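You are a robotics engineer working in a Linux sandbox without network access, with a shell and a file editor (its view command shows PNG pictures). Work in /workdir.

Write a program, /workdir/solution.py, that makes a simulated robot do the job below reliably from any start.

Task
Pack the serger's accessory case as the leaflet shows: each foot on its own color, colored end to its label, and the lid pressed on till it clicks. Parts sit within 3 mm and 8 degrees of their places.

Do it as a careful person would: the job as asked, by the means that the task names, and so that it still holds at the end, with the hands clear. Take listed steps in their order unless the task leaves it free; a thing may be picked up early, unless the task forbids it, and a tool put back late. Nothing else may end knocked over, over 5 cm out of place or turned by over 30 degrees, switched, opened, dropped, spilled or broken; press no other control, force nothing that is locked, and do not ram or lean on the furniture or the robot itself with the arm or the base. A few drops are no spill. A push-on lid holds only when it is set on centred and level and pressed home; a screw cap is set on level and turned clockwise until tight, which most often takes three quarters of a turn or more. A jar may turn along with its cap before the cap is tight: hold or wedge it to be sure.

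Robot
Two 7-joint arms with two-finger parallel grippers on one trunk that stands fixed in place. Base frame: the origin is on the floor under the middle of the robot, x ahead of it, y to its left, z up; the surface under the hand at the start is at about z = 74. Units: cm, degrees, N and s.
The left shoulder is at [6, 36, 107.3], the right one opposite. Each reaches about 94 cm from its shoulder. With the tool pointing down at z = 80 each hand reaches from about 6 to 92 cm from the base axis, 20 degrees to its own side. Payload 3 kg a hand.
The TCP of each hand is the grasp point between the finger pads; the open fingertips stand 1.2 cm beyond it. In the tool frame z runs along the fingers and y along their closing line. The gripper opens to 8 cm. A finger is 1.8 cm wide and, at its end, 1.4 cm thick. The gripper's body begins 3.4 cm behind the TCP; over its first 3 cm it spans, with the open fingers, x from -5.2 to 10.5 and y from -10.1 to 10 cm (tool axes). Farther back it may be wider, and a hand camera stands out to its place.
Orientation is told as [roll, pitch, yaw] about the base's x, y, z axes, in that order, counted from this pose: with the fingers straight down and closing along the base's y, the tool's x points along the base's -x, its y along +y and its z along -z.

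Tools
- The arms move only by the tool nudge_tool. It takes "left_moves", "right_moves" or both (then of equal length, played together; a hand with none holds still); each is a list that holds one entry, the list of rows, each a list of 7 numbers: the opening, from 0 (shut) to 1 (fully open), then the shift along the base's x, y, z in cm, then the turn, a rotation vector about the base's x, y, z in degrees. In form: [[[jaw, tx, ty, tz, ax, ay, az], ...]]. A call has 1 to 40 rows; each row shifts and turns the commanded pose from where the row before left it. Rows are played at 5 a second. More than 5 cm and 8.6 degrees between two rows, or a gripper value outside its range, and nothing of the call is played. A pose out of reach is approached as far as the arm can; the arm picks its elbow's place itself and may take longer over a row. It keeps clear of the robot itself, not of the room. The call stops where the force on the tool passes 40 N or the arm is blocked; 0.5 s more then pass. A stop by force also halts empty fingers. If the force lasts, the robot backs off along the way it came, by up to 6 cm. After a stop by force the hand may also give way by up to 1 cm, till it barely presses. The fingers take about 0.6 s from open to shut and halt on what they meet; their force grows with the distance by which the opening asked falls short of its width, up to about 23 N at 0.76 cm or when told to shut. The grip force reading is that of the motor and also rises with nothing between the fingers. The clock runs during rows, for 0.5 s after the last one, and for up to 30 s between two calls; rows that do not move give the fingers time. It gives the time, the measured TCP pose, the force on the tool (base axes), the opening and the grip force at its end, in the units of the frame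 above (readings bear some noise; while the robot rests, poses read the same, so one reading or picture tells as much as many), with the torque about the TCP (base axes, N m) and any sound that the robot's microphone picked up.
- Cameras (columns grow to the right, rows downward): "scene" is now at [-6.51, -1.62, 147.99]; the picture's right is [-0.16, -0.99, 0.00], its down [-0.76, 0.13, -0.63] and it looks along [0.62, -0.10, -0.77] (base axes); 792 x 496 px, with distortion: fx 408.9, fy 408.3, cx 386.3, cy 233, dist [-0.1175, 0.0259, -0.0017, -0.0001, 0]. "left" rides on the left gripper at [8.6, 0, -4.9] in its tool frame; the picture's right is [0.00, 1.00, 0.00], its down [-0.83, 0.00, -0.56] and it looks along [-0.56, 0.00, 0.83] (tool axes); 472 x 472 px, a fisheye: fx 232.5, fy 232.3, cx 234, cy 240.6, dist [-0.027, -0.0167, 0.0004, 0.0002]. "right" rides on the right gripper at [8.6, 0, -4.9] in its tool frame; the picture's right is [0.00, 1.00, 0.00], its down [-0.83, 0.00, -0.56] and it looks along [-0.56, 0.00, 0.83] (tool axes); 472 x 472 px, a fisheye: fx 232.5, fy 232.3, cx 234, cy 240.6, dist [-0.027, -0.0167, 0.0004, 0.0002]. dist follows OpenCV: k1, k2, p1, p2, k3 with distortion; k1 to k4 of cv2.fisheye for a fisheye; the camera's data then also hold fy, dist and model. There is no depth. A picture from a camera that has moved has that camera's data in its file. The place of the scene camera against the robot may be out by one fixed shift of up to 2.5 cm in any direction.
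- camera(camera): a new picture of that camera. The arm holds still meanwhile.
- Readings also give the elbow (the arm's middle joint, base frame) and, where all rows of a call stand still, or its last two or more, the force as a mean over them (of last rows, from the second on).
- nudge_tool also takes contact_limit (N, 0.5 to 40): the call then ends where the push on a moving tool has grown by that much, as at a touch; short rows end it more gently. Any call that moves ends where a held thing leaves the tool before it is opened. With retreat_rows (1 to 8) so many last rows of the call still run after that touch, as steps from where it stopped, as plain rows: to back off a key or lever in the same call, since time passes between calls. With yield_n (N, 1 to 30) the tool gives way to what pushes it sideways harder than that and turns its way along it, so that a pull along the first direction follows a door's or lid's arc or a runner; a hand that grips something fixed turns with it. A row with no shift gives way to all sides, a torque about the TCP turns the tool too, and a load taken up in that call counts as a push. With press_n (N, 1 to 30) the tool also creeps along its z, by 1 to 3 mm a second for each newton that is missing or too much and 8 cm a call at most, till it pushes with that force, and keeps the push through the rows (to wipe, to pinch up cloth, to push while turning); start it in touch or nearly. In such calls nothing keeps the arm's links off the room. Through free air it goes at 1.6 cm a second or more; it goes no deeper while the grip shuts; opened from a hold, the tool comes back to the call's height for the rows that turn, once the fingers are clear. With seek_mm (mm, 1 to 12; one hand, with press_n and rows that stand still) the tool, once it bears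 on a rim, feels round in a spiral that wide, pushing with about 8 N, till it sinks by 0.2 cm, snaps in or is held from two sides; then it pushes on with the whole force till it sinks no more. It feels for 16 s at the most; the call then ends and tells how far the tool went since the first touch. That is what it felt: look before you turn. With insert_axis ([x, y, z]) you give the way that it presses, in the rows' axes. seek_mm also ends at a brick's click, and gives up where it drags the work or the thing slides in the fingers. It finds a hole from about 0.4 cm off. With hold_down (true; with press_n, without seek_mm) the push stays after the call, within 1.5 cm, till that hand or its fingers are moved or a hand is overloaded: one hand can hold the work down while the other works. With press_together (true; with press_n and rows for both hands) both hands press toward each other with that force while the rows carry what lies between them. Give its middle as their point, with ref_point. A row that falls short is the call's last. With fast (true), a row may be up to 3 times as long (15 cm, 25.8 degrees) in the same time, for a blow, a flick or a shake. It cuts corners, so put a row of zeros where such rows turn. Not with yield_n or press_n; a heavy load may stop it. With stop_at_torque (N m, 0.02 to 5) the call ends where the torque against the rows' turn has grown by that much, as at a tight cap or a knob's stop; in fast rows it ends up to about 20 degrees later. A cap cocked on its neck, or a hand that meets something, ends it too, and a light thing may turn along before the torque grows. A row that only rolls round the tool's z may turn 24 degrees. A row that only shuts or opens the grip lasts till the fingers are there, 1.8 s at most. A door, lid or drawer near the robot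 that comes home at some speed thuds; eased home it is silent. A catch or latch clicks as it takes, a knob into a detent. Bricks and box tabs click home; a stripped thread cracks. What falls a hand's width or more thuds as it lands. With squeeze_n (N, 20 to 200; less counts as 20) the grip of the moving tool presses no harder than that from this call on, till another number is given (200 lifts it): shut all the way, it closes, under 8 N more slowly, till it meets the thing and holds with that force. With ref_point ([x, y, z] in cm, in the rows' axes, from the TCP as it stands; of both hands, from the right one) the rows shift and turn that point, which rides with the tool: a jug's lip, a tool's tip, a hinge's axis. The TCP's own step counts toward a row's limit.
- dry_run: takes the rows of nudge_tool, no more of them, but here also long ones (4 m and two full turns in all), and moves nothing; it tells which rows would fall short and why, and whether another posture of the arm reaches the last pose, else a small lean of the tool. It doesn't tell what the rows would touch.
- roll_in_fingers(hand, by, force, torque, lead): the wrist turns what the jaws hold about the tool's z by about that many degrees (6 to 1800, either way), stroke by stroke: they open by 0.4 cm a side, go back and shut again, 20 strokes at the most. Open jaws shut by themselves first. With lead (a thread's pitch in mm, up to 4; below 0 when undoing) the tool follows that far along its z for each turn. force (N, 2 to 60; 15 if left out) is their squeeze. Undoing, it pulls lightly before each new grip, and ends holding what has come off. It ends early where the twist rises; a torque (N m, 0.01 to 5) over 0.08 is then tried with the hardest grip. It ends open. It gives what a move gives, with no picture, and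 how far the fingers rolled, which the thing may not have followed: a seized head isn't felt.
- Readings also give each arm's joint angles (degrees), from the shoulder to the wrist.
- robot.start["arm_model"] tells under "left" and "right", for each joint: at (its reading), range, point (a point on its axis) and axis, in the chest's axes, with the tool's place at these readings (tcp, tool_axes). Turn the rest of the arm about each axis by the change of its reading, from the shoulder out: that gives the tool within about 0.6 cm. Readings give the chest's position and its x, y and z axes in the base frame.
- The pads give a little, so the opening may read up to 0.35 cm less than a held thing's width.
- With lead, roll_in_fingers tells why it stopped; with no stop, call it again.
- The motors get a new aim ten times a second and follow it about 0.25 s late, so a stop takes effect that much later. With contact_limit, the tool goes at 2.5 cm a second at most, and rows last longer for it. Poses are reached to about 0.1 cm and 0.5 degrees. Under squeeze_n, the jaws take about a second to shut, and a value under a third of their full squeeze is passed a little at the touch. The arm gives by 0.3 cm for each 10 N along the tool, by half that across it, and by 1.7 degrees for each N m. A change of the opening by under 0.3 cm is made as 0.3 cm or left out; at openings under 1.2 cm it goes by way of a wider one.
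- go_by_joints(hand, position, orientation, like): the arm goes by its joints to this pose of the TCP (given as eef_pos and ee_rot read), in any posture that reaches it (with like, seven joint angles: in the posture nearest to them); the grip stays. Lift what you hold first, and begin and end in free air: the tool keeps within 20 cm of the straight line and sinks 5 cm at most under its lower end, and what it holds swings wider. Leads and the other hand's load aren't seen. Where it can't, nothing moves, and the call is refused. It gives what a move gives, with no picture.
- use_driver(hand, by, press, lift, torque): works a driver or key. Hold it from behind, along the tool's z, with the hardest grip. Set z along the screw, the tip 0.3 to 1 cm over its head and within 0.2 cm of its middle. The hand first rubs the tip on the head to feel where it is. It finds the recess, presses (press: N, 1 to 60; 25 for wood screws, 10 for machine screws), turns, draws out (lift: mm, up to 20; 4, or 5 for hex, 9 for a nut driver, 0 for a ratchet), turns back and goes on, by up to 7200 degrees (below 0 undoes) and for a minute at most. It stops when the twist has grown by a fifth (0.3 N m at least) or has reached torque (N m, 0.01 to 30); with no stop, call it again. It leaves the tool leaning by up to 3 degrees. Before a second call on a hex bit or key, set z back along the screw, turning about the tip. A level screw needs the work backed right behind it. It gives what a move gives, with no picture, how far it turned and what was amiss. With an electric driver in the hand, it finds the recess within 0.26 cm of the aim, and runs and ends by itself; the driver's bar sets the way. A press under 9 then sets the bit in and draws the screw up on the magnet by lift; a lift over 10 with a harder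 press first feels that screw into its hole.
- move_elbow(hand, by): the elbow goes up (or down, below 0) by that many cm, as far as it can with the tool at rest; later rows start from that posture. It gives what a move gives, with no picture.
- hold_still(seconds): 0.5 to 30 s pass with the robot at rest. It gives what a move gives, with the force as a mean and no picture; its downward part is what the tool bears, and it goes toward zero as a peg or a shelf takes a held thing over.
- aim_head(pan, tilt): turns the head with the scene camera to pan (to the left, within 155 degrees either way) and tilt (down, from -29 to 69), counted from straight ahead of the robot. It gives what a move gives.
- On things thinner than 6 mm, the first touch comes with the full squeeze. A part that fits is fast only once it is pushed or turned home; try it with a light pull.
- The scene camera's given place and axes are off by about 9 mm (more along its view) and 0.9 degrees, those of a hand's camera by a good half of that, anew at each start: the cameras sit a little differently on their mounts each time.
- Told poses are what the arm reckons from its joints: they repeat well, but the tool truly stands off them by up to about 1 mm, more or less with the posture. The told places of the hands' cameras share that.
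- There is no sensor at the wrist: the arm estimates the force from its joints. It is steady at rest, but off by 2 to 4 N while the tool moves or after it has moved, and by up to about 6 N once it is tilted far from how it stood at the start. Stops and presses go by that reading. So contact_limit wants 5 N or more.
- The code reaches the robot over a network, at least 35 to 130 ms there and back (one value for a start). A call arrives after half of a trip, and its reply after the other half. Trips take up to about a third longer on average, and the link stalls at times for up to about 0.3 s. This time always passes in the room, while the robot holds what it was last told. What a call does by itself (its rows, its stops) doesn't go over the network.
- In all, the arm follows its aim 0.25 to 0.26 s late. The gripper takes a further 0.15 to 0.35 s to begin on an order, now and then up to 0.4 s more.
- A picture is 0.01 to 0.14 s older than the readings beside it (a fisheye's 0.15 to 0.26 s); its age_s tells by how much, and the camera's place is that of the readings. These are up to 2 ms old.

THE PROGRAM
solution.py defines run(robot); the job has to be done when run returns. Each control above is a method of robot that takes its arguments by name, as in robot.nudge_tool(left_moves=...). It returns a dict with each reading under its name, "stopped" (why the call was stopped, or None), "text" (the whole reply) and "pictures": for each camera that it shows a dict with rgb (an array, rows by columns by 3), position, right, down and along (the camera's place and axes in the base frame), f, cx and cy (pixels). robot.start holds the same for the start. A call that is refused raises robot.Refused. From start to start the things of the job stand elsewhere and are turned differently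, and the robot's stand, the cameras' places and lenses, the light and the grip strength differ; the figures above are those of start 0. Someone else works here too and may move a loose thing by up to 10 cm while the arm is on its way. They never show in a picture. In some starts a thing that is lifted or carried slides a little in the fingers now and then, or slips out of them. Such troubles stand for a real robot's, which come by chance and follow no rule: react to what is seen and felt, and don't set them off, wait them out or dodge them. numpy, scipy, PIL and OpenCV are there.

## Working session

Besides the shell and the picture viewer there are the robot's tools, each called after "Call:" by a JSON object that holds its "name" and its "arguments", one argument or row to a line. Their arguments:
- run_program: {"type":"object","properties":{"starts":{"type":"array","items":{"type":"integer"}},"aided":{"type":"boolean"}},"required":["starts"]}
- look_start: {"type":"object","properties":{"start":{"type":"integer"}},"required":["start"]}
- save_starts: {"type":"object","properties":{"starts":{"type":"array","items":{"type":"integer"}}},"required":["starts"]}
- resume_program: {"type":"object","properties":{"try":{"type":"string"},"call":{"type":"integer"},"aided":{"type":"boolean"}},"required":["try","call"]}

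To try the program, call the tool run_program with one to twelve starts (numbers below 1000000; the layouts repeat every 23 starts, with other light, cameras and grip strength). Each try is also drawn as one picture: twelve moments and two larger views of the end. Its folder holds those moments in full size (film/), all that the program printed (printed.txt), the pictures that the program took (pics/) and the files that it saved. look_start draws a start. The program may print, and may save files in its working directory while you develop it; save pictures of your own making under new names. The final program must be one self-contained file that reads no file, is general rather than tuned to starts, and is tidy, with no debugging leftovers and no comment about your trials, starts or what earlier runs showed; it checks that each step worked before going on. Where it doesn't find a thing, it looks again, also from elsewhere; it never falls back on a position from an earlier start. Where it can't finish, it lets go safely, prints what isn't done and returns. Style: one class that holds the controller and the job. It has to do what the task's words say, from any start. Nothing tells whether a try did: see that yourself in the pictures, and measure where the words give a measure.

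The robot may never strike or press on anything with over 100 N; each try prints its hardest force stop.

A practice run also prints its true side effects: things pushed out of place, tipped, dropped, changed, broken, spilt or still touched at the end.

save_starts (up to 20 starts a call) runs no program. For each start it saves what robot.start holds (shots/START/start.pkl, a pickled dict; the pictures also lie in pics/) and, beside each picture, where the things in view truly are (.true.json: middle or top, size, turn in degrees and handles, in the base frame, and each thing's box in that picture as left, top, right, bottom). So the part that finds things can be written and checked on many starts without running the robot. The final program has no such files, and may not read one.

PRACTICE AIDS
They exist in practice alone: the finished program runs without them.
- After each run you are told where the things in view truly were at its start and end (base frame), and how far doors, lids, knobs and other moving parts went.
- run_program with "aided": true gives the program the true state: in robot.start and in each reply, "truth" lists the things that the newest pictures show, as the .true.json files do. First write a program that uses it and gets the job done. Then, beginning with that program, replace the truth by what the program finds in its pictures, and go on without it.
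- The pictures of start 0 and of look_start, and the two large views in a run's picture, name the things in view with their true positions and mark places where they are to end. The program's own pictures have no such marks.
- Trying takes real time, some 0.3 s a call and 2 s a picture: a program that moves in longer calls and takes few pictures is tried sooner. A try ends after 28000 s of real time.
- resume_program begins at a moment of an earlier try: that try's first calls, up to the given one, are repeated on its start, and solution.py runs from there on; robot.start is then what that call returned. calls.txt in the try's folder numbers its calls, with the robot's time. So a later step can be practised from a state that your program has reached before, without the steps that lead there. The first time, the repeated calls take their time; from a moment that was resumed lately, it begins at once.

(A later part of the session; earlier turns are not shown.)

```bash
cd /workdir && cat src/d_planning.py
```

```text
# ---------------------------------------------------------------------------------------------- planning

SIDES = {'left': 1, 'right': -1}
PARKING = {'left': (42, 40, 102), 'right': (40, -52, 102)}
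PITCH_RANGE = (-27, 45)
APPROACH = 5.0
# The least height of the tool on long ways: it clears loose things wherever they may have been moved.
CRUISE = 83.0


def shoulder(hand):
    return np.array([6, 36 * SIDES[hand], 107.3])


def upright(yaw, pitch=0.0, roll=0.0, place=(0, 0, 0)):
    """Tool poses with the fingers down: rolled, then pitched about their closing line. Pitch lifts the camera."""
    turns = [pose_of(turn=np.multiply.outer(amount, axis)) for amount, axis in ((yaw, Z), (roll, X), (pitch + 180, Y))]
    return pose_of(place) @ turns[0] @ turns[1] @ turns[2]


def posture(hand, tools):
    """The arm's stretch from shoulder to wrist and its bearing, the tool's swing from upright and the sideways part of
    that, the wrist's bend, its twist from the middle of its range, and the distance from the other, parked hand."""
    axis = tools[..., :3, 2]
    arm = tools[..., :3, 3] - 20.7 * axis - shoulder(hand)
    wrist = arm - 8.8 * unit(arm - (arm * axis).sum(-1, keepdims=True) * axis)
    stretch, outward, swing = norm(wrist, axis=-1), unit(arm * (1, 1, 0)), turn_between(-Z, axis)
    slope = np.arcsin(unit(wrist)[..., 2:]) - np.arccos(np.minimum(stretch / 78.6 + 6.07 / stretch, 1))[..., None] - 0.21
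    yaw = heading(-(pose_of(turn=-swing) @ tools)[..., :3, 0])
    gap = tools[..., :2, 3] - next(place[:2] for other, place in PARKING.items() if other != hand)
    return Record(stretch=stretch, bearing=heading(arm), swing=swing, lean=abs((swing * outward).sum(-1)),
                  apart=np.minimum(norm(gap, axis=-1), norm(gap - 26 * axis[..., :2], axis=-1)),
                  bend=angle(outward * np.cos(slope) + Z * np.sin(slope), axis),
                  twist=((yaw - heading(arm)) * SIDES[hand] + 225) % 360 - 180)


def strain(hand, tools, longest=71.0):
    """A cost for coming near the arm's limits; infinite beyond them."""
    arm = posture(hand, tools)
    spare = 164 - abs(arm.twist)
    cost = (0.3 * np.maximum(arm.stretch - 68, 0) + 0.15 * np.maximum(31 - arm.stretch, 0)
            + 0.025 * np.maximum(45 - spare + arm.lean * 30 / np.maximum(arm.bend, 20), 0)
            + 0.04 * np.maximum(25 - arm.bend, 0))
    within = (arm.stretch > 24) & (arm.stretch < longest) & (spare > 8) & (arm.apart > 26)
    return np.where(within & (tools[..., 1, 3] * SIDES[hand] > -26), cost, np.inf)


def between(hand, start, goal):
    """Tool poses, a row apart, on the straight way to the goal. The wrist turns the way that it can."""
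    first, last = posture(hand, start), posture(hand, goal)

    def poses(count):
        shares = np.linspace(0, 1, count + 1)
        swung = pose_of(start[:3, 3] + np.outer(shares, goal[:3, 3] - start[:3, 3]),
                        first.swing + np.outer(shares, last.swing - first.swing))
        twists = first.twist + shares * (last.twist - first.twist)
        return swung @ upright(posture(hand, swung @ upright(0.0)).bearing + (twists - 45) * SIDES[hand])

    trial = poses(20)
    shifts, turns = change(trial[:-1], trial[1:])
    return poses(int(20 * max(norm(shifts, axis=1).max() / 4.4, norm(turns, axis=1).max() / 8)) + 1)[1:]


def room(points, obstacles):
    """For each set of points: how far it stays from the table and the obstacles, up to 2 cm."""
    gaps = np.minimum(points[..., 2] - TABLE_TOP, 2)
    low, high = points.min((0, 1)) - 2, points.max((0, 1)) + 2
    for model, pose in obstacles:
        corners = carry(pose, model.corners)
        if (corners.max(0) > low).all() and (corners.min(0) < high).all():
            near = ((points > corners.min(0) - 2) & (points < corners.max(0) + 2)).all(-1)
            gaps[near] = np.minimum(gaps[near], clearance(model, pose, points[near]))
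    return gaps.min(-1)


def finger_points(tools, openings):
    side = FINGER.edges + np.multiply.outer(np.broadcast_to(openings, len(tools)) / 2, Y)[:, None]
    return carry(tools, np.concatenate([side, side * (1, -1, 1)], 1))


def hand_room(tools, openings, obstacles):
    """The room round the hand; its body needs more of it than the fingers do."""
    return np.minimum(room(finger_points(tools, openings), obstacles), room(carry(tools, HAND.edges), obstacles) - 0.4)


def tightness(gaps, least, ample):
    return np.where(gaps < least, np.inf, np.maximum(ample - gaps, 0) / ample)


def best_first(costs, *penalties):
    """Indices from the lowest cost up. The penalties take long to reckon, so they are added a batch at a time."""
    order = np.argsort(costs)[:np.isfinite(costs).sum()]
    for start in range(0, len(order), 150):
        chosen = order[start:start + 150]
        totals = costs[chosen]
        for penalty in penalties:
            if len(chosen):
                totals = totals + penalty(chosen)
                chosen, totals = chosen[np.isfinite(totals)], totals[np.isfinite(totals)]
        yield from chosen[np.argsort(totals)]


def route(hand, start, goal, opening, load, obstacles):
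    """A path with room all along it: straight if it can be, else over the top. None if there is none."""
    def gaps(tools):
        spare = hand_room(tools, opening, obstacles)
        if load:
            spare = np.minimum(spare, room(carry(tools @ load.held, load.thing.model.edges[::3]), obstacles))
        return spare

    ends = gaps(np.array([start, goal]))
    low, high = sorted((start[2, 3], goal[2, 3]))
    detours = [[moved(end, (-back, 0, max(high, CRUISE) + rise - end[2, 3])) for end in (start, goal)]
               for back, rise in sorted(product((0, 6, 14), (0, 2, 5, 9, 15)), key=sum)]
    for detour in [[]] * int(low > CRUISE - 0.1 or norm((goal - start)[:2, 3]) < 12) + detours:
        corners = [start, *detour, goal]
        legs = [between(hand, a, b) for a, b in zip(corners, corners[1:])]
        path = np.concatenate([poses for leg in legs for poses in (leg, leg[-1:])])
        halfway = moved(path[:-1], *[part / 2 for part in change(path[:-1], path[1:])])
        checked = np.concatenate([path, halfway])
        needed = np.min([ends[i] - 0.1 + norm(checked[:, :3, 3] - end[:3, 3], axis=1) / 5
                         for i, end in enumerate((start, goal))], 0)
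        arm = posture(hand, checked)
        if arm.stretch.max() < 71.8 and arm.apart.min() > 23 and (gaps(checked) > np.minimum(needed, 1.2)).all():
            return path
    return None


def outlook(hand, tool, likeness, point, distance, obstacles):
    """A tool pose, turned much like the given one, from which the camera looks down on a point; None if there is none."""
    twist, pitch, bend, extra = combinations(range(-135, 136, 15), (0, -20, 15, 30), (-24, -12, 0, 10), (0, 3, 7))
    tools = upright(heading(point - shoulder(hand)) + (twist - 45) * SIDES[hand], pitch)
    sights = (tools @ MOUNT @ pose_of(turn=np.outer(-bend, X)))[:, :3, 2]
    tools = moved(tools, point - sights * (distance + extra)[:, None] - (tools @ MOUNT)[:, :3, 3])
    costs = (strain(hand, tools) + likeness * abs(twist - posture(hand, tool).twist) / 200 + abs(twist - 45) / 400
             + abs(pitch) / 60 + np.maximum(angle(sights, -Z) - 22, 0) / 15 + abs(bend + 12) / 80 + extra / 6)
    return next((tools[i] for i in best_first(costs, lambda chosen: tightness(
        hand_room(tools[chosen], 8, obstacles), 1.2, 1.2))), None)


def side_view(hand, tool, obstacles):
    """The tool's pose turned by about a quarter round the vertical, or None if there is no room for that."""
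    turn, back = combinations((90, -90, 65, -65), (0, 3))
    tools = moved(tool, np.outer(back, unit(shoulder(hand) - tool[:3, 3])), np.outer(turn, Z))
    costs = strain(hand, tools) + abs(abs(turn) - 90) / 25 + back / 3 + tightness(hand_room(tools, 8, obstacles), 1.2, 1.2)
    return tools[costs.argmin()] if np.isfinite(costs.min()) else None


def backed_off(tools, distance):
    """The tool poses, drawn up as steeply as the pads' plane allows."""
    closing = tools[..., :3, 1]
    return moved(tools, distance * unit(Z - closing * closing[..., 2:]))


def square_grips(thing):
    """Grips across a flat-lying thing that leave the fingertips room to put it into its pocket."""
    side, play, spin, pitch, along = combinations((1, -1), (2.4, 1.2, 0.6), thing.spins, (-20, -10, 0, 10, 20),
                                                  thing.grips[:3])
    none = 0 * side
    return Record(side=side, play=play, spin=spin, pitch=pitch, along=along, axis=np.ones(len(side), int), skew=none,
                  roll=none, shift=none, reach=0.15,
                  costs=abs(pitch) / 25 + 0.8 * abs(along - thing.grips[0]) + 0.5 / play)


def free_grips(thing, pose, random, count=40000):
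    """Grips drawn at random: also by the ends, askew, tilted or off centre."""
    axis = random.choice(np.flatnonzero(abs(pose[2, :3]) < 0.7), count)
    skew, roll, shift = random.uniform(-1, 1, (3, count)) ** 3 * [np.where(axis, 75, 18), [16] * count, [3] * count]
    pitch, play = random.uniform(*PITCH_RANGE, count), random.choice((2.4, 1.2, 0.6), count)
    along = np.where(axis, random.choice(thing.grips, count), 0)
    return Record(side=random.choice((1, -1), count), play=play, spin=0 * play, pitch=pitch, along=along, axis=axis,
                  skew=skew, roll=roll, shift=shift, reach=0.5,
                  costs=(abs(pitch) / 60 + abs(along - thing.grips[0]) / 4 + 0.5 / play + abs(skew) / 25 + abs(roll) / 30
                         + abs(shift) / 3 + 0.6 * (axis == 0)))


def grasps(thing, pose, supports, grips):
    """For each grip: the tool's pose, its opening, and the thing's pose in the fingers once they have turned it square."""
    poses = pose @ pose_of(turn=np.outer(grips.spin, Z))
    across = grips.side[:, None] * poses[np.arange(len(poses)), :3, grips.axis]
    middle = carry(poses, (np.outer(grips.along, X) + thing.grip_height * Z)[:, None])[:, 0]
    tools = upright(heading(across) - 90 + grips.skew, grips.pitch, grips.roll)
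    tools = moved(tools, middle - 0.85 * tools[:, :3, 2] + 0.75 * tools[:, 2, :1] * tools[:, :3, 0])
    lowest = carry(tools, [(-0.9, 0, 1.22), (0.9, 0, 1.22)])[..., 2].min(1)
    tools = moved(tools, np.outer(middle[:, 2] - grips.reach - lowest, Z))

    def span(places, half=1.3):
        points = carry((inv(tools) @ places).astype(np.float32), outline)
        inside = np.where(abs(points[..., 0]) < half, points[..., 1], 0)
        return inside.min(1), inside.max(1)

    outline = np.vstack([thing.model.corners, thing.model.edges]).astype(np.float32)
    outline = outline[outline[:, 2] > thing.grip_height - 0.65]
    outline = outline[np.unique(np.round(outline / (0.4, 0.2, 0.7)), axis=0, return_index=True)[1]]
    squared = pose_of(middle, turn_between(across, tools[:, :3, 1])) @ pose_of(-middle) @ poses
    (low, high), (first, last) = span(poses), span(squared)
    sound = last - first < np.minimum(np.ptp(span(squared, 0.7), axis=0) + 0.4, 7.4)
    openings = np.minimum(high - low + grips.play + 2 * abs(grips.shift), 8)
    held = pose_of(np.outer(-(first + last) / 2, Y)) @ inv(tools) @ squared
    tools = tools @ pose_of(np.outer((low + high) / 2 + grips.shift, Y))

    tips = carry(tools, np.stack([np.c_[x + 0 * openings, sign * (openings / 2 + y), 1.22 + 0 * openings]
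                                  for x, y, sign in product((-1.1, 1.1), (-0.2, 1.6), (-1, 1))], 1))
    raised = np.maximum(0.2 - (tips[..., 2] - ground_under(supports, tips)).min(1), 0)
    lifts = pose_of(np.outer(raised, Z))
    costs = grips.costs + 4 * abs(across[:, 2] - tools[:, 2, 1]) + np.where(sound & (raised < 0.55), 3 * raised, np.inf)
    return Record(tools=lifts @ tools, openings=openings, widths=last - first, held=inv(lifts @ tools) @ tools @ held,
                  sweeping=abs(grips.skew) / 10 + abs(grips.shift) > 0.5, costs=costs)


def levelling(held):
    """The tool's pitch and roll that bring a held thing nearest to upright, and how far off that leaves it. A rolled
    hand cannot get down to the ground, so roll is only used where it gains much."""
    up = held[..., :3, 2]
    pitch = np.clip(np.degrees(np.arctan2(up[..., 0], -up[..., 2])), *PITCH_RANGE)
    pitched = (upright(0.0, pitch) @ held)[..., :3, 2]
    roll = np.where((abs(pitched[..., 1]) > 0.8), np.sign(pitched[..., 1]) * 42, 0)
    return Record(pitch=pitch, roll=roll, tilt=angle((upright(0.0, pitch, roll) @ held)[..., :3, 2], Z))


def pick_penalties(thing, pose, options, obstacles):
    """Costs for a lack of room on the way down to a grasp, and for what the fingers and the thing sweep as they close."""
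    def descent(distance):
        return lambda chosen: tightness(hand_room(backed_off(options.tools[chosen], distance), options.openings[chosen],
                                                  [*obstacles, (thing.model, pose)]), 0.08, 0.4) / 2

    def sweep(chosen):
        points = thing.model.edges[::3]
        before = room(carry(pose[None], points) + 0.4 * Z, obstacles)
        after = room(carry(options.tools[chosen] @ options.held[chosen], points) + 0.4 * Z, obstacles)
        return np.where(options.sweeping[chosen] & (after < np.minimum(before, 0.1) - 0.1), np.inf, 0)

    def closing(chosen):
        openings = np.linspace(options.widths[chosen], options.openings[chosen], 3, endpoint=False)
        return np.where(np.min([room(finger_points(options.tools[chosen], each), obstacles) for each in openings], 0) < 0,
                        np.inf, 0)

    return [descent(0), sweep, closing, descent(1), descent(2.5), descent(APPROACH)]


def resting_place(hand, thing, held, opening, origin, seat, supports, obstacles):
    """A tool pose that sets a held thing down as upright as it can, on a free level place from which it can be seated."""
    x, y, yaw = combinations(range(37, 80, 3), range(-28, 37, 4), range(0, 360, 18))
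    level = levelling(held)
    mat, tools = supports[0][1], upright(yaw, level.pitch, level.roll)
    tools = moved(tools, np.c_[x, y, TABLE_TOP + 0 * x] - (tools @ held)[:, :3, 3])
    rests = pose_of((tools @ held)[:, :3, 3], np.outer(heading((tools @ held)[:, :3, 0]), Z))
    grips = upright(np.array([0.0, 180.0]), place=Z * (thing.grip_height + 1))
    onward = np.min([strain(other, rests @ grip, 69) + np.minimum(strain(other, seat @ grip), 4)
                     for other in SIDES for grip in grips], 0)
    costs = (strain(hand, tools) + 2 * np.minimum(onward, 5) + np.maximum(abs(x - 54) - 10, 0) / 20
             + np.hypot(x - origin[0], y - origin[1]) / 60 + angle(rests[:, :3, 0], seat[:3, 0]) / 200)
    margin = thing.model.high[:2] + np.clip(13 - thing.model.high[:2].max(), 0, 3)
    plot = np.array([(*(margin * shares), 0) for shares in product(np.linspace(-1, 1, 7), repeat=2)])

    def free_and_level(chosen):
        points = carry(rests[chosen], plot)
        ground = ground_under(supports, points)
        lowest = np.min([carry(tools[chosen] @ held, thing.model.corners)[..., 2].min(1) - 0.1,
                         finger_points(tools[chosen], opening)[..., 2].min(1) - 0.25,
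                         carry(tools[chosen], HAND.corners)[..., 2].min(1) - 0.8], 0)
        tools[chosen, 2, 3] += ground.max(1) - lowest
        points[..., 2] = ground + 1
        usable = (np.ptp(ground, axis=1) == 0) & (ground.max(1) < TABLE_TOP + 1) & in_work_area(points, mat, 3).all(1)
        return np.where(usable, tightness(room(points, obstacles), 0.8, 0.8), np.inf)

    def roomy(chosen):
        later = np.min([room(carry(rests[chosen] @ grip, HAND.edges), obstacles) for grip in grips], 0)
        return tightness(hand_room(tools[chosen], opening, obstacles), 0.1, 0.2) + tightness(later, 1, 2)

    return next((tools[i] for i in best_first(costs, free_and_level, roomy)), None)


def grip_plans(thing, pose, seat, supports, obstacles, active, tool, failures):
    """Plans to take a thing to its seat, best first; then plans to put it where that will be possible.
    Earlier failures shuffle the order, so that the same grip is not tried over and over."""
    random = np.random.default_rng(failures)
    ready = (thing is LID or pose[2, 2] > 0.9995) and is_low(pose) and failures % 5 < 4
    for direct in (True, False, False, False)[not ready:]:
        options = grasps(thing, pose, supports, square_grips(thing) if direct else free_grips(thing, pose, random))
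        count, goals = len(options.costs), seat @ inv(options.held)
        costs = np.concatenate([options.costs + strain(hand, options.tools, 71.0 if direct else 71.6)
                                + (strain(hand, goals, 70.3) if direct else levelling(options.held).tilt / 8)
                                + (angle(options.tools[:, :3, 0], tool[:3, 0]) / 400 if hand == active else 0.8)
                                + random.uniform(0, 0.4 * min(failures, 3), count) for hand in SIDES])
        penalties = pick_penalties(thing, pose, options, obstacles)
        if direct:
            penalties.append(lambda chosen: tightness(hand_room(moved(goals[chosen], 0.3 * Z), options.widths[chosen] + 0.3,
                                                                obstacles), -0.1, 0.3))
        ranked = best_first(costs, *[lambda chosen, penalty=penalty: penalty(chosen % count) for penalty in penalties])
        for i in islice(ranked, 10):
            hand, i = list(SIDES)[i // count], i % count
            goal = goals[i] if direct else resting_place(hand, thing, options.held[i], min(options.widths[i] + 1.5, 8),
                                                         pose[:3, 3], seat, supports, obstacles)
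            if goal is not None:
                yield Record(thing=thing, hand=hand, direct=direct, grasp=options.tools[i], opening=options.openings[i],
                             width=options.widths[i], held=options.held[i], goal=goal)


def slide_plans(thing, pose, obstacles, can_be_gripped):
    """Plans to slide a thing over free ground, under the shut fingertips, to where it can be gripped."""
    hand = min(SIDES, key=lambda hand: norm(pose[:3, 3] - shoulder(hand)))
    points, spots = carry(pose, thing.model.skin), carry(pose, np.outer(thing.grips, X) + thing.grip_height * Z)
    spots[:, 2] = [points[norm((points - spot)[:, :2], axis=1) < 1, 2].max() for spot in spots]
    which, yaw, pitch = combinations(range(len(spots)), range(0, 360, 10), range(0, 46, 9))
    tools = upright(yaw, pitch) @ pose_of((0.9, 0, -1.22))
    tools = moved(tools, spots[which.astype(int)])
    length, way = combinations((5, 10, 16), range(0, 360, 10))
    shifts = length[:, None] * pose_of(turn=np.outer(way + heading(pose[:3, 0]), Z))[:, :3, 0]
    costs = norm(pose[:3, 3] + shifts - shoulder(hand), axis=1) + abs(length - 10) / 5 + 2 * abs(np.sin(np.radians(way)))
    tried = 0
    for shift in shifts[np.argsort(costs)]:
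        steps = np.outer(np.linspace(0, 1, 12), shift)
        gaps = room(points + 0.4 * Z + steps[:, None], obstacles)
        if gaps.min() < min(gaps[0], 0.3) - 0.02:
            continue
        ranked = best_first(strain(hand, tools, 71.5) + strain(hand, moved(tools, shift), 71.5) + which / 10, *[
            lambda chosen, step=step: tightness(hand_room(moved(tools[chosen], step), 0, obstacles), 0.4, 0.6)
            for step in steps[1::2]])
        for i in islice(ranked, 1):
            tried += 1
            if can_be_gripped(moved(pose, shift)):
                yield Record(thing=thing, hand=hand, held=None, grasp=tools[i], opening=0, goal=moved(tools[i], shift))
        if tried > 12:
            return


def plans(thing, pose, seat, supports, obstacles, *situation):
    """Plans to grip a thing and, after these, plans to slide it."""
    def gripping(place):
        return grip_plans(thing, place, seat, supports, obstacles, *situation)

    yield from gripping(pose)
    yield from slide_plans(thing, pose, obstacles, lambda place: any(gripping(place)))
```

```bash
cd /workdir && sed -n 1,290p src/e_packer.py
```

```text
# ----------------------------------------------------------------------------------------------- the job

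ATTEMPTS = 12
ROUNDS = 4
USUAL_POSTURE = [0, -25, 0, 150, 0, 53, 0]
# Roll, pitch and yaw of the views from which a hand's camera is calibrated.
CALIBRATION_VIEWS = [(0, 0, 70), (25, 0, 20), (-22, 0, 20), (0, 22, -40), (0, -18, -80), (0, 0, -140), (0, 0, 0)]
# Places to look at, from the mat's middle, so that all of the work area is seen.
SURVEY = [(15, -30), (-3, -30), (-24, -30), (-24, -8), (15, -8), (15, 14), (15, 38), (-3, 38), (-24, 38), (-24, 14), (-3, 14)]
# Places, along and across a seat, at which a load is tried one after the other.
PROBES = [(0, 0), (0.14, 0), (-0.14, 0), (0, 0.12), (0, -0.12), (0.3, 0), (-0.3, 0),
          (0.14, 0.12), (-0.14, 0.12), (-0.14, -0.12), (0.14, -0.12)]


class Packer:
    """Finds the parts, seats them one by one and presses the lid on. A step that fails raises RuntimeError."""

    def __init__(self, robot):
        self.robot, self.reading, self.hand = robot, robot.start, 'right'
        self.hands = {}
        for hand in SIDES:
            told = view_of(robot.start['pictures'][hand], MOUNT, USUAL_TINT).tool
            self.hands[hand] = Record(mount=MOUNT, tint=USUAL_TINT, opening=8.0, aim=told,
                                      offset=told[:3, 3] - robot.start[hand + '_eef_pos'])
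        self.mat = self.case = self.leaflet = self.load = self.dropped = self.trouble = None
        self.poses, self.packed, self.sounds, self.failures = {}, set(), [], 0
        self.on_side, self.upset = set(), False

    # What is known

    @property
    def arm(self):
        return self.hands[self.hand]

    def tool(self):
        turn = Rotation.from_euler('xyz', self.reading[self.hand + '_ee_rot'], degrees=True).as_rotvec(degrees=True)
        return pose_of(self.reading[self.hand + '_eef_pos'] + self.arm.offset, turn) @ upright(0.0)

    def width(self):
        return self.reading[self.hand + '_grip_width']

    def push(self):
        return self.reading.get(self.hand + '_mean force', self.reading[self.hand + '_wrist_force'])[2]

    def supports(self):
        return [(MAT, self.mat), (CASE_BLOCK, self.case), *self.placed()]

    def seat(self, thing):
        return self.case @ thing.seat

    def case_model(self):
        return case_with(tuple(sorted(self.packed)))

    def loose(self, thing=None):
        """The things that are not packed, except for one of them, each with its pose."""
        return [(THINGS[name], pose) for name, pose in self.poses.items() if THINGS[name] is not thing]

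    def placed(self):
        return [(THINGS[name].model, self.seat(THINGS[name])) for name in self.packed]

    def obstacles(self, thing=None):
        if self.mat is None:
            return []
        leaflet = (LEAFLET_ROW, self.mat) if self.leaflet is None else (LEAFLET, self.leaflet)
        return [*self.supports(), (SURROUNDS, self.mat), leaflet, *[(other.model, pose) for other, pose in self.loose(thing)]]

    def uncluttered(self, view, thing=None):
        """The view without the leaflet and the loose things other than this one."""
        leaflet = [] if self.leaflet is None else [(LEAFLET, self.leaflet)]
        return screened(view, [(other.model, pose) for other, pose in self.loose(thing)] + leaflet)

    def cleared(self, view, thing):
        """The view without anything that is known and might pass for this thing."""
        view = self.uncluttered(view, thing)
        return view if thing is LID else against_case(screened(view, self.placed()), self.case)

    # Moving

    def rows(self, path):
        shifts, turns = change(np.concatenate([self.arm.aim[None], path[:-1]]), path)
        return {self.hand + '_moves': [np.c_[np.full(len(path), self.arm.opening / 8), shifts, turns].tolist()]}

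    def play(self, path, still=0, **options):
        """Moves along a path and then rests for some rows. Tells whether nothing stopped the hand."""
        path = np.concatenate([path, path[-1:].repeat(still, 0)])
        for start in range(0, len(path), 40):
            self.reading = self.robot.nudge_tool(**self.rows(path[start:start + 40]), **options)
            self.arm.aim = path[:start + 40][-1]
            shift, turn = change(self.arm.aim, self.tool())
            stopped = self.reading['stopped'] or 'out of reach' in self.reading['text'] or norm(shift) > 2.5 or norm(turn) > 6
            if stopped:
                self.arm.aim = self.tool()
            if self.reading.get('heard'):
                self.sounds.append(self.reading['heard'])
            if self.load and self.width() < 0.4:
                self.dropped = self.load.thing
                self.poses[self.dropped.name], self.load = self.tool() @ self.load.held, None
                raise RuntimeError('it slipped from the fingers')
            if stopped:
                return False
        return True

    def glide(self, goal, still=0, **options):
        return self.play(between(self.hand, self.arm.aim, goal), still, **options)

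    def rise(self, height):
        self.glide(backed_off(self.arm.aim, height))

    def travel(self, goal, still=0):
        """Goes round all obstacles to a pose. After a long rest there, the aim is drawn toward what the arm reads."""
        thing = self.load and self.load.thing
        path = route(self.hand, self.arm.aim, goal, self.arm.opening or self.width(), self.load, self.obstacles(thing))
        if path is None or not self.play(path, still):
            raise RuntimeError('the way is blocked')
        if still > 2:
            self.arm.aim = moved(goal, *[0.4 * error for error in change(goal, self.tool())])

    def set_jaws(self, opening):
        self.arm.opening = min(opening, 8)
        self.play(self.arm.aim[None])

    def park(self):
        """Parks the hand and takes the arm back to its usual posture, from which it drifts as the hand goes about."""
        self.travel(upright(0.0, place=PARKING[self.hand]))
        with suppress(self.robot.Refused):
            self.reading = self.robot.go_by_joints(hand=self.hand, position=(self.arm.aim[:3, 3] - self.arm.offset).tolist(),
                                                   orientation=[0, 0, 0], like=USUAL_POSTURE)

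    def use(self, hand):
        if hand != self.hand:
            self.park()
            self.hand = hand

    def can_follow(self, *goals):
        legs = [between(self.hand, a, b) for a, b in zip((self.arm.aim, *goals), goals)]
        try:
            reply = self.robot.dry_run(**self.rows(np.concatenate([leg[(len(leg) - 1) % 5::5] for leg in legs])))
        except self.robot.Refused:
            return False
        return not any(key.endswith('would fall short') for key in reply)

    # Looking

    def picture(self):
        return view_of(self.robot.camera(camera=self.hand)['pictures'][self.hand], self.arm.mount, self.arm.tint)

    def look(self):
        view = self.picture()
        return screened(view if self.mat is None else without_floor(view, self.mat), fingers(view.tool, self.width()))

    def face(self, point, distance, grasp=None):
        """Turns a camera on a point. It does so from a pose like the grasp, if one is given, so that the camera's errors
        cancel when the thing is put down; otherwise with whichever hand has it easier."""
        if not self.load:
            if grasp is None and (norm((point - shoulder(self.hand))[:2]) > 80 or point[1] * SIDES[self.hand] < -12):
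                self.use(min(SIDES, key=lambda hand: norm(point - shoulder(hand))))
            self.arm.opening = 8.0
        like, likeness = (self.arm.aim, 1) if grasp is None else (grasp, 3)
        goal = outlook(self.hand, like, likeness, point, distance + 4 * bool(self.load), self.obstacles())
        if goal is None:
            raise RuntimeError('there is no view of it')
        self.travel(goal, still=1 if distance > 20 else 3)

    def look_at(self, point, distance):
        self.face(point, distance)
        return self.look()

    def look_two_ways(self):
        """Views from where the hand is and, if there is room, from a quarter turn round."""
        views, side = [self.look()], side_view(self.hand, self.arm.aim, self.obstacles())
        if side is not None:
            self.travel(side, still=2)
            views.append(self.look())
        return views

    def get_bearings(self):
        """Finds the case and the mat roughly, from high up with both hands."""
        self.mat = None
        for forward, height in ((48, 100), (56, 104), (42, 104)):
            views = []
            for hand, side in SIDES.items():
                self.hand = hand
                self.glide(upright(0.0, place=(forward, 21 * side, height)), still=1)
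                views.append(self.look())
            self.case = find_case(CASE, views)
            if self.case is not None:
                self.mat = find_mat(views, self.case[:3, 3])
                self.hand = 'left'
                self.use('right')
                return
        raise RuntimeError('the case is not to be seen')

    def calibrate_camera(self):
        """Finds where the camera of the hand in use sits on it, and its colour cast, from views of the case."""
        views, middle, side = [], carry(self.case, Z * 2), SIDES[self.hand]
        back, up = combinations(range(0, 25, 2), range(0, 9, 2))
        shifts = np.outer(back, unit((shoulder(self.hand) - middle) * (1, 1, 0))) + np.outer(up, Z)
        for roll, pitch, yaw in CALIBRATION_VIEWS:
            tool = upright(heading(middle - shoulder(self.hand)) + yaw * side, pitch, roll * side)
            tools = pose_of(shifts + middle - carry(tool @ MOUNT, Z * 21)) @ tool
            usable = np.isfinite(strain(self.hand, tools, 70)) & (hand_room(tools, 8, self.obstacles()) > 1.5)
            usable &= tools[:, 2, 3] > TABLE_TOP + 9.5
            if usable.any():
                self.travel(tools[np.where(usable, back + up, np.inf).argmin()], still=2)
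                views.append(self.look())
        mount, case = calibrate(views, self.arm.mount, self.case)
        if len(views) < 5 or min(sharpness(CASE, case, view) for view in views) < 0.3:
            raise RuntimeError('the views of the case do not agree')
        self.arm.mount, self.arm.tint, self.case = mount, self.arm.tint + tint_of(views, case), case

    def survey(self):
        """Looks over the work area and notes where the mat, the leaflet and all loose things are."""
        places = carry(self.mat, [(x, y, 1) for x, y in SURVEY])
        views = [self.look_at(place, 24) for place in places[::1 if self.hand == 'right' else -1]]
        self.mat = find_mat(views, self.mat[:3, 3])
        self.leaflet = find_leaflet(views, self.mat)
        self.poses = {}
        for thing in sorted(THINGS.values(), key=lambda thing: -thing.model.high[0]):
            if thing.name not in self.packed:
                self.find(thing, views)

    def find(self, thing, views):
        """Notes where these views show a thing, and tells whether they do. An upturned foot may show only its sole."""
        views = [self.cleared(view, thing) for view in views]
        guises = [thing] + [altered(thing, mark='sole', rests=thing.rests[-1:])] * ('sole' in thing.model.paint)
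        return any(self.note(thing, spot(guise, views, self.mat, self.supports())) for guise in guises)

    def note(self, thing, sighting):
        """Keeps a sighting if it is convincing, and tells whether it is."""
        convincing = sighting is not None and sighting.worth > thing.least_worth
        if convincing:
            self.poses[thing.name] = sighting.pose
        return convincing

    def find_case_again(self):
        """Looks for the case. While something hides it, its noted place stands."""
        for distance in (26, 32):
            view = self.look_at(self.case[:3, 3], distance)
            case = find_case(self.case_model(), [view])
            if case is not None and self.refit_case(self.uncluttered(view), case) is not None:
                return

    def refit_case(self, view, guess):
        """The case's pose as one view has it, which also becomes its noted place; None if it is not near the guess."""
        case = fit(self.case_model(), guess, [view], (0.5, 0.5, 0.1, 0.4, 0.4, 3), reaches=(10, 7, 5, 3, 2, 2))
        if sharpness(self.case_model(), case, view) < 0.4:
            return None
        self.case = pose_of(np.r_[case[:2, 3], self.case[2, 3]], Z * heading(case[:3, 0]))
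        return case

    def take_stock(self):
        """After a failed step, makes sure of the case's place, and now and then of everything else."""
        if self.upset:
            self.find_case_again()
            if self.failures % 3 == 2:
                self.survey()
            self.upset = False

    def hunt(self, thing):
        """Finds a thing again: first round where it last was, then everywhere. A part that is nowhere to be seen can
        only be in its own pocket, where its colour does not stand out."""
        last, self.dropped = self.poses.pop(thing.name, None), None
        if last is not None and self.find(thing, [self.look_at(np.r_[last[:2, 3], TABLE_TOP + 1.5], 24)]):
            return
        self.find_case_again()
        self.survey()
        if thing.name not in self.poses:
            if thing is LID:
                raise RuntimeError('the lid is not to be seen')
            self.poses[thing.name] = self.seat(thing)

    def sight(self, thing, views):
        """Notes how a thing lies near its noted place, and tells whether the last view shows it there."""
        views = [self.cleared(view, thing) for view in views]
        mark = carry(self.poses[thing.name], thing.model.skin[thing.model.paint == thing.mark].mean(0))
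        near = [place for place, area in patches(views[0], thing.mark, mark[2]) if area > 0.4 and norm(place - mark) < 3.5]
        sighting = locate(altered(thing, rests=[(thing.rests[1][0], 0)]) if thing.name in self.on_side else thing,
                          near[0] if near else mark, views, self.supports())
        last, _ = support(thing.model, sighting.pose[None], views[-1], evidence_maps(thing.model, views[-1]))
        return last[0] > thing.least_worth / 3 and self.note(thing, sighting)

    def measure_load(self):
        """Measures, in one picture, the case and how the load sits in the fingers. Returns the tool's goal, or None
        if the case has been moved."""
        view, thing = self.picture(), self.load.thing
        loaded = view.tool @ self.load.held
        behind = screened(view, [(thing.outline, loaded), *fingers(view.tool, self.width())])
        case = self.refit_case(self.uncluttered(behind, thing), self.case)
```

```bash
cd /workdir && sed -n 290,560p src/e_packer.py; cat dev/tail.py; cat dev/x_chaos.py dev/mkexp.py
```

```text
        case = self.refit_case(self.uncluttered(behind, thing), self.case)
        if case is None:
            return None
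        self.load.held = inv(view.tool) @ fit(thing.outline, loaded, [view], (0.01, 0.15, 0.01, 0.05, 0.05, 0.05))
        seat = case @ thing.seat
        return pose_of((*seat[:2, 3], self.case[2, 3] + thing.seat[2, 3]), Z * heading(seat[:3, 0])) @ inv(self.load.held)

    def look_into_case(self):
        """Two views, with their cameras set right by the case that they show."""
        views = self.look_two_ways()
        cases = [self.refit_case(self.uncluttered(view), self.case) for view in views]
        if any(case is None for case in cases):
            raise RuntimeError('the case has been moved')
        return [altered(view, camera=self.case @ inv(case) @ view.camera) for view, case in zip(views, cases)]

    def check_seat(self, thing, views):
        """Lists a part as packed if it is seen in its seat, else notes how it seems to lie. Returns what was found."""
        found = fit_at_seat(thing, self.seat(thing), views)
        if found.seated:
            self.packed.add(thing.name)
            self.poses.pop(thing.name, None)
        else:
            self.packed.discard(thing.name)
            self.poses[thing.name] = found.pose
        return found

    def look_at_seat(self, thing):
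        self.face(middle_of(thing.model, self.seat(thing)), 15)
        return self.check_seat(thing, self.look_into_case())

    def inspect(self):
        """Looks into both halves of the case, and more closely at any packed part that does not seem seated."""
        for x in (-6, 6):
            self.face(carry(self.case, (x, 0, 2)), 15)
            views = self.look_into_case()
            for thing in PARTS:
                if thing.name in self.packed and thing.seat[0, 3] * x > 0 and not self.check_seat(thing, views).seated:
                    self.look_at_seat(thing)

    # Handling

    def choose_plan(self, thing):
        """The best plan that the arm can follow, or None. Its hand is taken into use."""
        for plan in plans(thing, self.poses[thing.name], self.seat(thing), self.supports(), self.obstacles(thing),
                          self.hand, self.arm.aim, self.failures):
            self.use(plan.hand)
            above = backed_off(plan.grasp, APPROACH)
            if self.can_follow(above, plan.grasp, above, moved(plan.goal, thing.hover * Z), plan.goal):
                return plan
        return None

    def hover(self, plan, still=0):
        if plan is None:
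            raise RuntimeError('there is no way to grip it')
        self.arm.opening = plan.opening
        self.travel(backed_off(plan.grasp, APPROACH), still)
        return plan

    def approach(self, thing):
        """Brings a hand over the thing, looking thrice on the way. Returns the plan, or None if it must begin anew."""
        plan = self.choose_plan(thing)
        self.face(carry(self.poses[thing.name], Z * thing.grip_height), 15, plan and plan.grasp)
        views, hand = self.look_two_ways(), self.hand
        for last in (False, True):
            if not self.sight(thing, views):
                return self.hunt(thing)
            plan = self.choose_plan(thing)
            if self.hand != hand:
                return None
            self.hover(plan, still=0 if last else 3)
            if not last:
                views.append(self.look())
        return plan

    def pick(self, plan):
        if not self.glide(plan.grasp, still=3, contact_limit=10):
            raise RuntimeError('the fingers met something')
        thing, held = plan.thing, inv(self.tool()) @ plan.grasp @ plan.held
        held[:3, :3], held[1, 3] = plan.held[:3, :3], plan.held[1, 3]
        self.set_jaws(0)
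        missed = self.width() < 0.6 or plan.direct and abs(self.width() - plan.width) > 0.45
        if plan.direct and not missed and not thing.upright_widths[0] < self.width() < thing.upright_widths[1]:
            self.on_side.add(thing.name)
        elif not missed:
            self.load = Record(thing=thing, held=held, origin=plan.grasp)
            self.on_side.discard(thing.name)
            return self.rise(APPROACH)
        self.set_jaws(plan.opening)
        raise RuntimeError('it does not sit in the fingers as it should')

    def let_go(self, play):
        self.poses[self.load.thing.name], self.load = self.tool() @ self.load.held, None
        self.set_jaws(self.width() + play)
        self.rise(APPROACH)

    def set_down(self, goal):
        self.travel(moved(goal, self.load.thing.hover * Z))
        self.glide(goal, contact_limit=8)
        self.let_go(1.5)

    def unload(self):
        """Puts the load down on a free place; failing that, where it came from; failing that, right below the hand."""
        thing = self.load.thing
        free = resting_place(self.hand, thing, self.load.held, min(self.width() + 1.5, 8), self.arm.aim[:3, 3],
                             self.seat(thing), self.supports(), self.obstacles(thing))
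        for goal in (free, self.load.origin):
            if self.load and goal is not None:
                with suppress(RuntimeError):
                    self.set_down(goal)
        if self.load:
            self.glide(moved(self.arm.aim, (TABLE_TOP + 1.5 - self.arm.aim[2, 3]) * Z), contact_limit=8)
            self.let_go(1.5)

    def slide(self, plan):
        if not self.glide(moved(plan.grasp, 0.4 * Z), contact_limit=10):
            raise RuntimeError('the fingers met something')
        self.press(plan.grasp, -0.2)
        self.glide(moved(plan.goal, -0.2 * Z), contact_limit=15)
        self.poses[plan.thing.name] = self.tool() @ inv(plan.grasp) @ self.poses[plan.thing.name]
        self.rise(APPROACH)

    def press(self, goal, height):
        """Slowly takes the aim to a height over the goal. Returns the height at which the tool stays."""
        heights = np.linspace(self.arm.aim[2, 3] - goal[2, 3], height, 5)[1:]
        self.play(moved(goal, np.outer(heights, Z)), still=2)
        return self.tool()[2, 3] - goal[2, 3]

    def bring_over_seat(self):
        """Carries the load over its seat and returns the tool's pose for seating it."""
        thing = self.load.thing
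        for _ in range(3):
            self.travel(moved(self.seat(thing) @ inv(self.load.held), thing.hover * Z), still=3)
            goal = self.measure_load()
            if goal is None:
                self.find_case_again()
            elif norm((goal - self.arm.aim)[:2, 3]) < 1:
                return goal
        raise RuntimeError('its place is not to be made out')

    def lower_into_seat(self, goal):
        """Tries the places round the goal till the load goes home. Returns the tool's pose there."""
        for offset in PROBES:
            trial = moved(goal, (goal @ self.load.held)[:3, :2] @ offset)
            above = moved(trial, (self.load.thing.depth + 0.5) * Z)
            if not self.glide(above, still=2, contact_limit=10):
                break
            if self.press_home(trial):
                return trial
            self.glide(above)
        raise RuntimeError('it does not go into its place')

    def press_home(self, goal):
        """Feels lightly whether the load enters its seat. If so, presses it to the floor, and the lid on till it clicks.
        Tells whether it went home."""
        depth, self.sounds = self.load.thing.depth, []
        down = self.press(goal, 0.4 * depth) < depth - 0.2 and self.press(goal, -0.35) < self.load.thing.proud
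        if self.load.thing is not LID:
            return down
        while down and not self.sounds and self.push() < 33 and self.arm.aim[2, 3] > goal[2, 3] - 2.2:
            self.press(goal, self.arm.aim[2, 3] - goal[2, 3] - 0.2)
        return bool(self.sounds)

    def reach_for(self, thing):
        """Brings a hand over a thing that is not yet packed. Returns the plan, or None if that has to begin anew."""
        if thing.name not in self.poses:
            return self.hunt(thing)
        away = middle_of(thing.model, self.poses[thing.name]) - middle_of(thing.model, self.seat(thing))
        if thing is not LID and norm(away) < 1.3:
            found = self.look_at_seat(thing)
            if found.seated:
                return None
            if found.distinct:
                return self.hover(self.choose_plan(thing))
        return self.hunt(thing) if thing is self.dropped else self.approach(thing)

    def put_in(self, thing):
        goal = self.lower_into_seat(self.bring_over_seat())
        self.press(goal, self.tool()[2, 3] - goal[2, 3] - 0.05)
        self.let_go(1.5 if thing is LID else 0.55)
        self.set_jaws(8)
        if thing is LID:
            self.packed.add(thing.name)
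        else:
            self.check_seat(thing, self.look_into_case())

    def attempt(self, thing):
        """One go at seating a thing, or at putting it where the next go can. Tells whether it is seated."""
        self.take_stock()
        plan = self.reach_for(thing)
        if plan and plan.held is None:
            self.slide(plan)
        elif plan and plan.direct:
            self.pick(plan)
            self.put_in(thing)
        elif plan:
            self.pick(plan)
            self.set_down(plan.goal)
            self.failures = 0
        return thing.name in self.packed

    def close(self):
        """One go at the lid, after a look at the parts unless it may be lying on them. Tells whether that is over,
        which it also is if a part has to be seated first."""
        self.take_stock()
        if LID.name in self.poses and is_low(self.poses[LID.name]):
            self.inspect()
        return len(self.packed) < len(PARTS) or self.attempt(LID)

    # The job

    def get_clear(self):
        """Gets the hand up and empty, however a failed step has left it."""
        lacking = CRUISE + 2 * bool(self.load) - self.arm.aim[2, 3]
        if lacking > 1:
            self.rise(lacking)
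        if self.load:
            self.unload()

    def persist(self, step, *arguments):
        """Repeats a step till it tells that it is done or the attempts are used up. Tells whether it is done."""
        self.failures = 0
        for _ in range(ATTEMPTS):
            try:
                self.get_clear()
                if step(*arguments):
                    return True
            except (RuntimeError, self.robot.Refused) as trouble:
                self.trouble, self.failures, self.upset = trouble, self.failures + 1, True
        return False

    def set_up(self):
        self.get_bearings()
        self.calibrate_camera()
        self.use('left')
        self.calibrate_camera()
        self.survey()
        self.upset = False
        return True

    def pack(self):
        """Seats the parts in the leaflet's order and, once all are seen in their places, the lid."""
        for _ in range(ROUNDS):
            for thing in PARTS:
                if thing.name not in self.packed:
                    self.persist(self.attempt, thing)
            self.persist(self.close)
            if LID.name in self.packed:
                return

    def withdraw(self):
        self.park()
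        return True

    def do_job(self):
        if self.persist(self.set_up):
            self.pack()
        self.persist(self.withdraw)
        missing = [name for name in THINGS if name not in self.packed]
        print(f'Not done: {", ".join(missing)} (last trouble: {self.trouble}).' if missing else 'The case is packed and shut.')


def run(robot):
    Packer(robot).do_job()


# ---- development tracing
import pickle as _pickle, time as _time, sys as _sys, traceback as _tb
np.set_printoptions(precision=2, suppress=True, linewidth=200)
_LOG, _TRUTH, _TROUBLES = [], {}, []
EMPTY_CASE = Record(name='case', model=CASE)
_NAMES = {'lid': 'accessory case lid', 'case': 'accessory case'}
_OUT, _PKL = open('trace.txt', 'w'), open('log.pkl', 'wb')
import resource as _res


def _say(*a): print(*a, file=_OUT, flush=True)


def _true(name):
    return _TRUTH.get(_NAMES.get(name, name))


def _err(thing, pose):
    t = _true(thing.name)
    if not t: return ''
    e = (carry(pose, (thing.model.low * (1, 1, 0) + thing.model.high) / 2) - t['centre']) @ pose_of(turn=Z * heading(pose[:3, 0]))[:3, :3]
    dy = (heading(pose[:3, 0]) - t['yaw'] - (90 if 'foot' in thing.name else 0) + 180) % 360 - 180
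    if len(getattr(thing, 'spins', ())) > 1: dy = (dy + 90) % 180 - 90
    return 'err %s dyaw %.1f tilt %.1f/%d' % (e, 0 if thing.name == 'thimble' else dy, angle(pose[:3, 2], Z), t['tilt'])


class _Robot:
    def __init__(s, r): s.r, s.start, s.Refused, s.n, s.t, s.elbow, s.thing = r, r.start, r.Refused, 0, 0, 0, None
    def __getattr__(s, name):
        def call(**kw):
            reply = getattr(s.r, name)(**kw); s.n += 1; s.t = reply.get('time', s.t)
            if name == 'camera':
                s.picture = reply['pictures']; s.truth = reply.get('truth', [])
                for t in s.truth:
                    o = _TRUTH.get(t['name'])
                    if o and norm(np.subtract(o['centre'], t['centre'])) > 0.25 and t['name'] != _NAMES.get(getattr(s, 'thing', 0), getattr(s, 'thing', 0)):
                        _say('      MOVED', t['name'], o['centre'], '->', t['centre'], o['yaw'], t['yaw'], t['tilt'])
                    _TRUTH[t['name']] = t
            if name == 'nudge_tool':
                s.elbow = max(s.elbow, reply['left_elbow'][1])
                if reply['stopped'] and 'as much as was asked' not in reply['stopped'] or reply.get('heard') or 'short' in reply['text']:
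                    _say('      !', s.n, (reply['stopped'] or '')[:85], reply.get('heard'), [l[:160] for l in reply['text'].split('\n') if 'short' in l])
            if name == 'go_by_joints': _say('      joints', kw['hand'], np.round(s.last[kw['hand'] + '_joint angles']), '->', np.round(reply[kw['hand'] + '_joint angles']), np.round(np.subtract(reply[kw['hand'] + '_eef_pos'], kw['position']), 2), reply[kw['hand'] + '_ee_rot'], reply['stopped'])
            if name == 'nudge_tool': s.last = reply
            if name == 'dry_run' and 'fall short' in reply['text']: _say('      dry:', reply['text'][:170].replace('\n', ' '))
            return reply
        return call


def _trace(name, after=None):
    inner = getattr(Packer, name)
    def outer(s, *a, **kw):
        t0 = _time.process_time()
        try: result = inner(s, *a, **kw)
        except Exception as e:
            if not hasattr(e, 'told'):
                e.told = 1; _say('%4d %5.0fs %s TROUBLE in %s: %s' % (s.robot.n, s.robot.t, s.hand[0], name, e)); _TROUBLES.append('%s: %s' % (getattr(s.robot, 'thing', ''), e))
            raise
        text = after(s, result, *a, **kw) if after else ''
        if text is not None: _say('%4d %5.0fs %s %s %s (%.1fs)' % (s.robot.n, s.robot.t, s.hand[0], name, text, _time.process_time() - t0))
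        return result
    setattr(Packer, name, outer)


def _looked(s, view):
    f, names = _sys._getframe(2), []
    while f and len(names) < 3:
        if f.f_code.co_name not in ('outer', '<listcomp>', '<lambda>', 'look_at', 'look', 'look_two_ways', 'look_into_case', '_named'): names.append(f.f_code.co_name)
        f = f.f_back
    _LOG.append(dict(call=s.robot.n, where=names, hand=s.hand, picture=s.robot.picture[s.hand], truth=s.robot.truth, mount=s.arm.mount, tint=s.arm.tint,
                     width=s.width(), case=s.case, mat=s.mat, leaflet=s.leaflet, poses=dict(s.poses), packed=list(s.packed), thing=getattr(s.robot, 'thing', None),
                     held=s.load and s.load.held, joints=s.reading[s.hand + '_joint angles']))
    _pickle.dump(_LOG[-1], _PKL); _PKL.flush(); _LOG[-1]['picture'] = None


def _planned(s, p, thing):
    if p is None: return 'NO PLAN'
    pose = s.poses[thing.name]
    if p.held is None: return 'SLIDE at %s by %s pitch %.0f str %.1f' % (carry(inv(pose), p.grasp[:3, 3]), (p.goal - p.grasp)[:2, 3], np.degrees(np.arcsin(p.grasp[2, 0])), posture(p.hand, p.grasp).stretch)
    a, b = posture(p.hand, p.grasp), posture(p.hand, p.goal); ax = abs(p.held[1, :3]).argmax()
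    return '%s ax%d skew %.0f pitch %.0f roll %.0f open %.1f/%.1f str %.1f tw %.0f -> %s pitch %.0f tw %.0f' % (
        'direct' if p.direct else 'RELOC', ax, min(angle(pose[:3, ax], p.grasp[:3, 1]), angle(-pose[:3, ax], p.grasp[:3, 1])) * (thing.name != 'thimble'),
        np.degrees(np.arcsin(p.grasp[2, 0])), np.degrees(np.arcsin(p.grasp[2, 1])), p.opening, p.width, a.stretch, a.twist, (p.goal @ p.held)[:2, 3].round(), np.degrees(np.arcsin(p.goal[2, 0])), b.twist)


def _measured(s, goal):
    if goal is None: return 'CASE LOST'
    d = np.r_[change(np.eye(4), inv(_LOG[-1]['held']) @ s.load.held)]
    return 'held change %s %s; goal %s; case %s' % (d, _err(s.load.thing, s.tool() @ s.load.held), np.r_[change(moved(s.tool(), -s.load.thing.hover * Z), goal)][[0, 1, 2, 5]], _err(EMPTY_CASE, s.case))


_trace('picture', _looked)
_trace('get_bearings', lambda s, r: 'case %s mat %s' % (_err(EMPTY_CASE, s.case) or s.case[:3, 3], s.mat[:3, 3]))
_trace('calibrate_camera', lambda s, r: '%s tint %s %s' % (np.r_[change(MOUNT, s.arm.mount)], s.arm.tint, _err(EMPTY_CASE, s.case)))
_trace('survey', lambda s, r: 'mat %s leaflet %s true %s' % (s.mat[:3, 3], None if s.leaflet is None else carry(s.leaflet, X * 9.65), (_true('accessory case leaflet') or {}).get('centre')))
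_trace('note', lambda s, r, thing, g: '%s %s' % (thing.name, g and 'w %.1f at %s %s' % (g.worth, g.pose[:3, 3].round(1), _err(thing, g.pose))))
_trace('sight', lambda s, r, thing, views: None if r else thing.name + ' NOT THERE')
_trace('choose_plan', _planned)
_set_jaws = Packer.set_jaws
def _jaws(s, opening):
    _set_jaws(s, opening)
    if not opening: _say('      shut', s.width())
Packer.set_jaws = _jaws
_trace('pick', lambda s, r, p: 'width %.2f/%.2f' % (s.width(), p.width))
_trace('measure_load', _measured)
_trace('press', lambda s, r, goal, h: 'to %.2f: z %.2f F %.1f' % (h, r, s.push()))
_trace('check_seat', lambda s, r, thing, views: '%s %s %s distinct %s off %s' % (thing.name, bool(r.seated), _err(thing, s.seat(thing)), r.distinct, np.r_[change(np.eye(4), inv(s.seat(thing)) @ r.pose)].round(1) if not r.seated else ''))
for _n in ('hunt', 'find_case_again'): _trace(_n)
_trace('let_go', lambda s, r, play: None)
_trace('glide', lambda s, r, goal, *a, **k: None if r else 'stopped %s from goal F %.1f' % ((s.tool() - goal)[:3, 3], s.push()))
for _n in ('set_down', 'travel', 'approach', 'lower_into_seat', 'bring_over_seat', 'look_into_case', 'take_stock', 'attempt', 'set_up', 'inspect', 'get_clear', 'withdraw'): _trace(_n, lambda *a, **k: None)
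_attempt = Packer.attempt
def _named(s, thing):
    s.robot.thing = thing.name; _say('--', thing.name, 'failures', s.failures)
    return _attempt(s, thing)
Packer.attempt = _named


def run(robot):
    r = _Robot(robot)
    try:
        Packer(r).do_job()
    except Exception:
        _tb.print_exc(file=_sys.stdout)
    print('END time %.0f calls %d pictures %d cpu %.0f mem %d troubles %d %s' % (r.t, r.n, len(_LOG), _time.process_time(), _res.getrusage(0).ru_maxrss // 1024, len(_TROUBLES), '; '.join(dict.fromkeys(_TROUBLES))[:300]))
_play, _CH = Packer.play, {'n': 0}
def _chaos(s, path, still=0, **o):
    if 'rng' not in _CH: _CH['rng'] = np.random.default_rng(int(np.asarray(s.robot.start['pictures']['left']['rgb']).sum()))
    g = _CH['rng']
    if s.load and len(path) > 6 and not o and _CH['n'] < 6 and g.random() < 0.4:
        _CH['n'] += 1
        k = min(int(len(path) * g.uniform(0.4, 1.0)), 38)
        rows = s.rows(path[:k + 1])
        for row in rows[s.hand + '_moves'][0][-3:]: row[0] = min(s.width() + 1.5, 8) / 8
        s.reading = s.robot.nudge_tool(**rows); s.arm.aim = path[k]
        _say('      DROP', s.load.thing.name, 'at', carry(inv(s.case), s.tool()[:3, 3]).round(1))
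        _play(s, path[k][None]); _play(s, path[k][None], still=3)
    return _play(s, path, still, **o)
Packer.play = _chaos
"""python3 dev/mkexp.py RUN CALL body.py : dev build + restored state + experiment(p) in body.py"""
import pickle,sys,base64,subprocess
_run,i,body=sys.argv[1],int(sys.argv[2]),sys.argv[3]
exec(open('/workdir/dev/vis0.py').read())
L=load(_run); e=dict([l for l in L if l['call']>=i][0]); e.pop('picture'); e['packed']=set(e['packed'])
e['cal']={l['hand']:(l['mount'],l['tint']) for l in L}
open('/workdir/tmp/_state.py','w').write('''
import base64 as _b
_S=_pickle.loads(_b.b64decode(%r))
def restore(robot):
    r=_Robot(robot); p=Packer.__new__(Packer); start=robot.start
    pics={h:r.camera(camera=h)['pictures'][h] for h in SIDES}
    r.start=dict(start,pictures=pics); Packer.__init__(p,r)
    for h in SIDES:
        p.hands[h].mount,p.hands[h].tint=_S['cal'][h]; p.hands[h].opening=start[h+'_grip_width']
    p.hand=_S['hand']; p.case,p.mat,p.leaflet,p.poses,p.packed=[_S[k] for k in('case','mat','leaflet','poses','packed')]
    if _S['held'] is not None: p.load=Record(thing=THINGS[_S['thing']],held=_S['held'],origin=None); p.arm.opening=0
    return p
def run(robot):
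    try: experiment(restore(robot))
    except Exception: _tb.print_exc(file=_sys.stdout)
'''%base64.b64encode(pickle.dumps(e)))
subprocess.run(['python3','/workdir/dev/build.py','/workdir/tmp/_state.py',body]); print('resume at call',e['call']-1)
```

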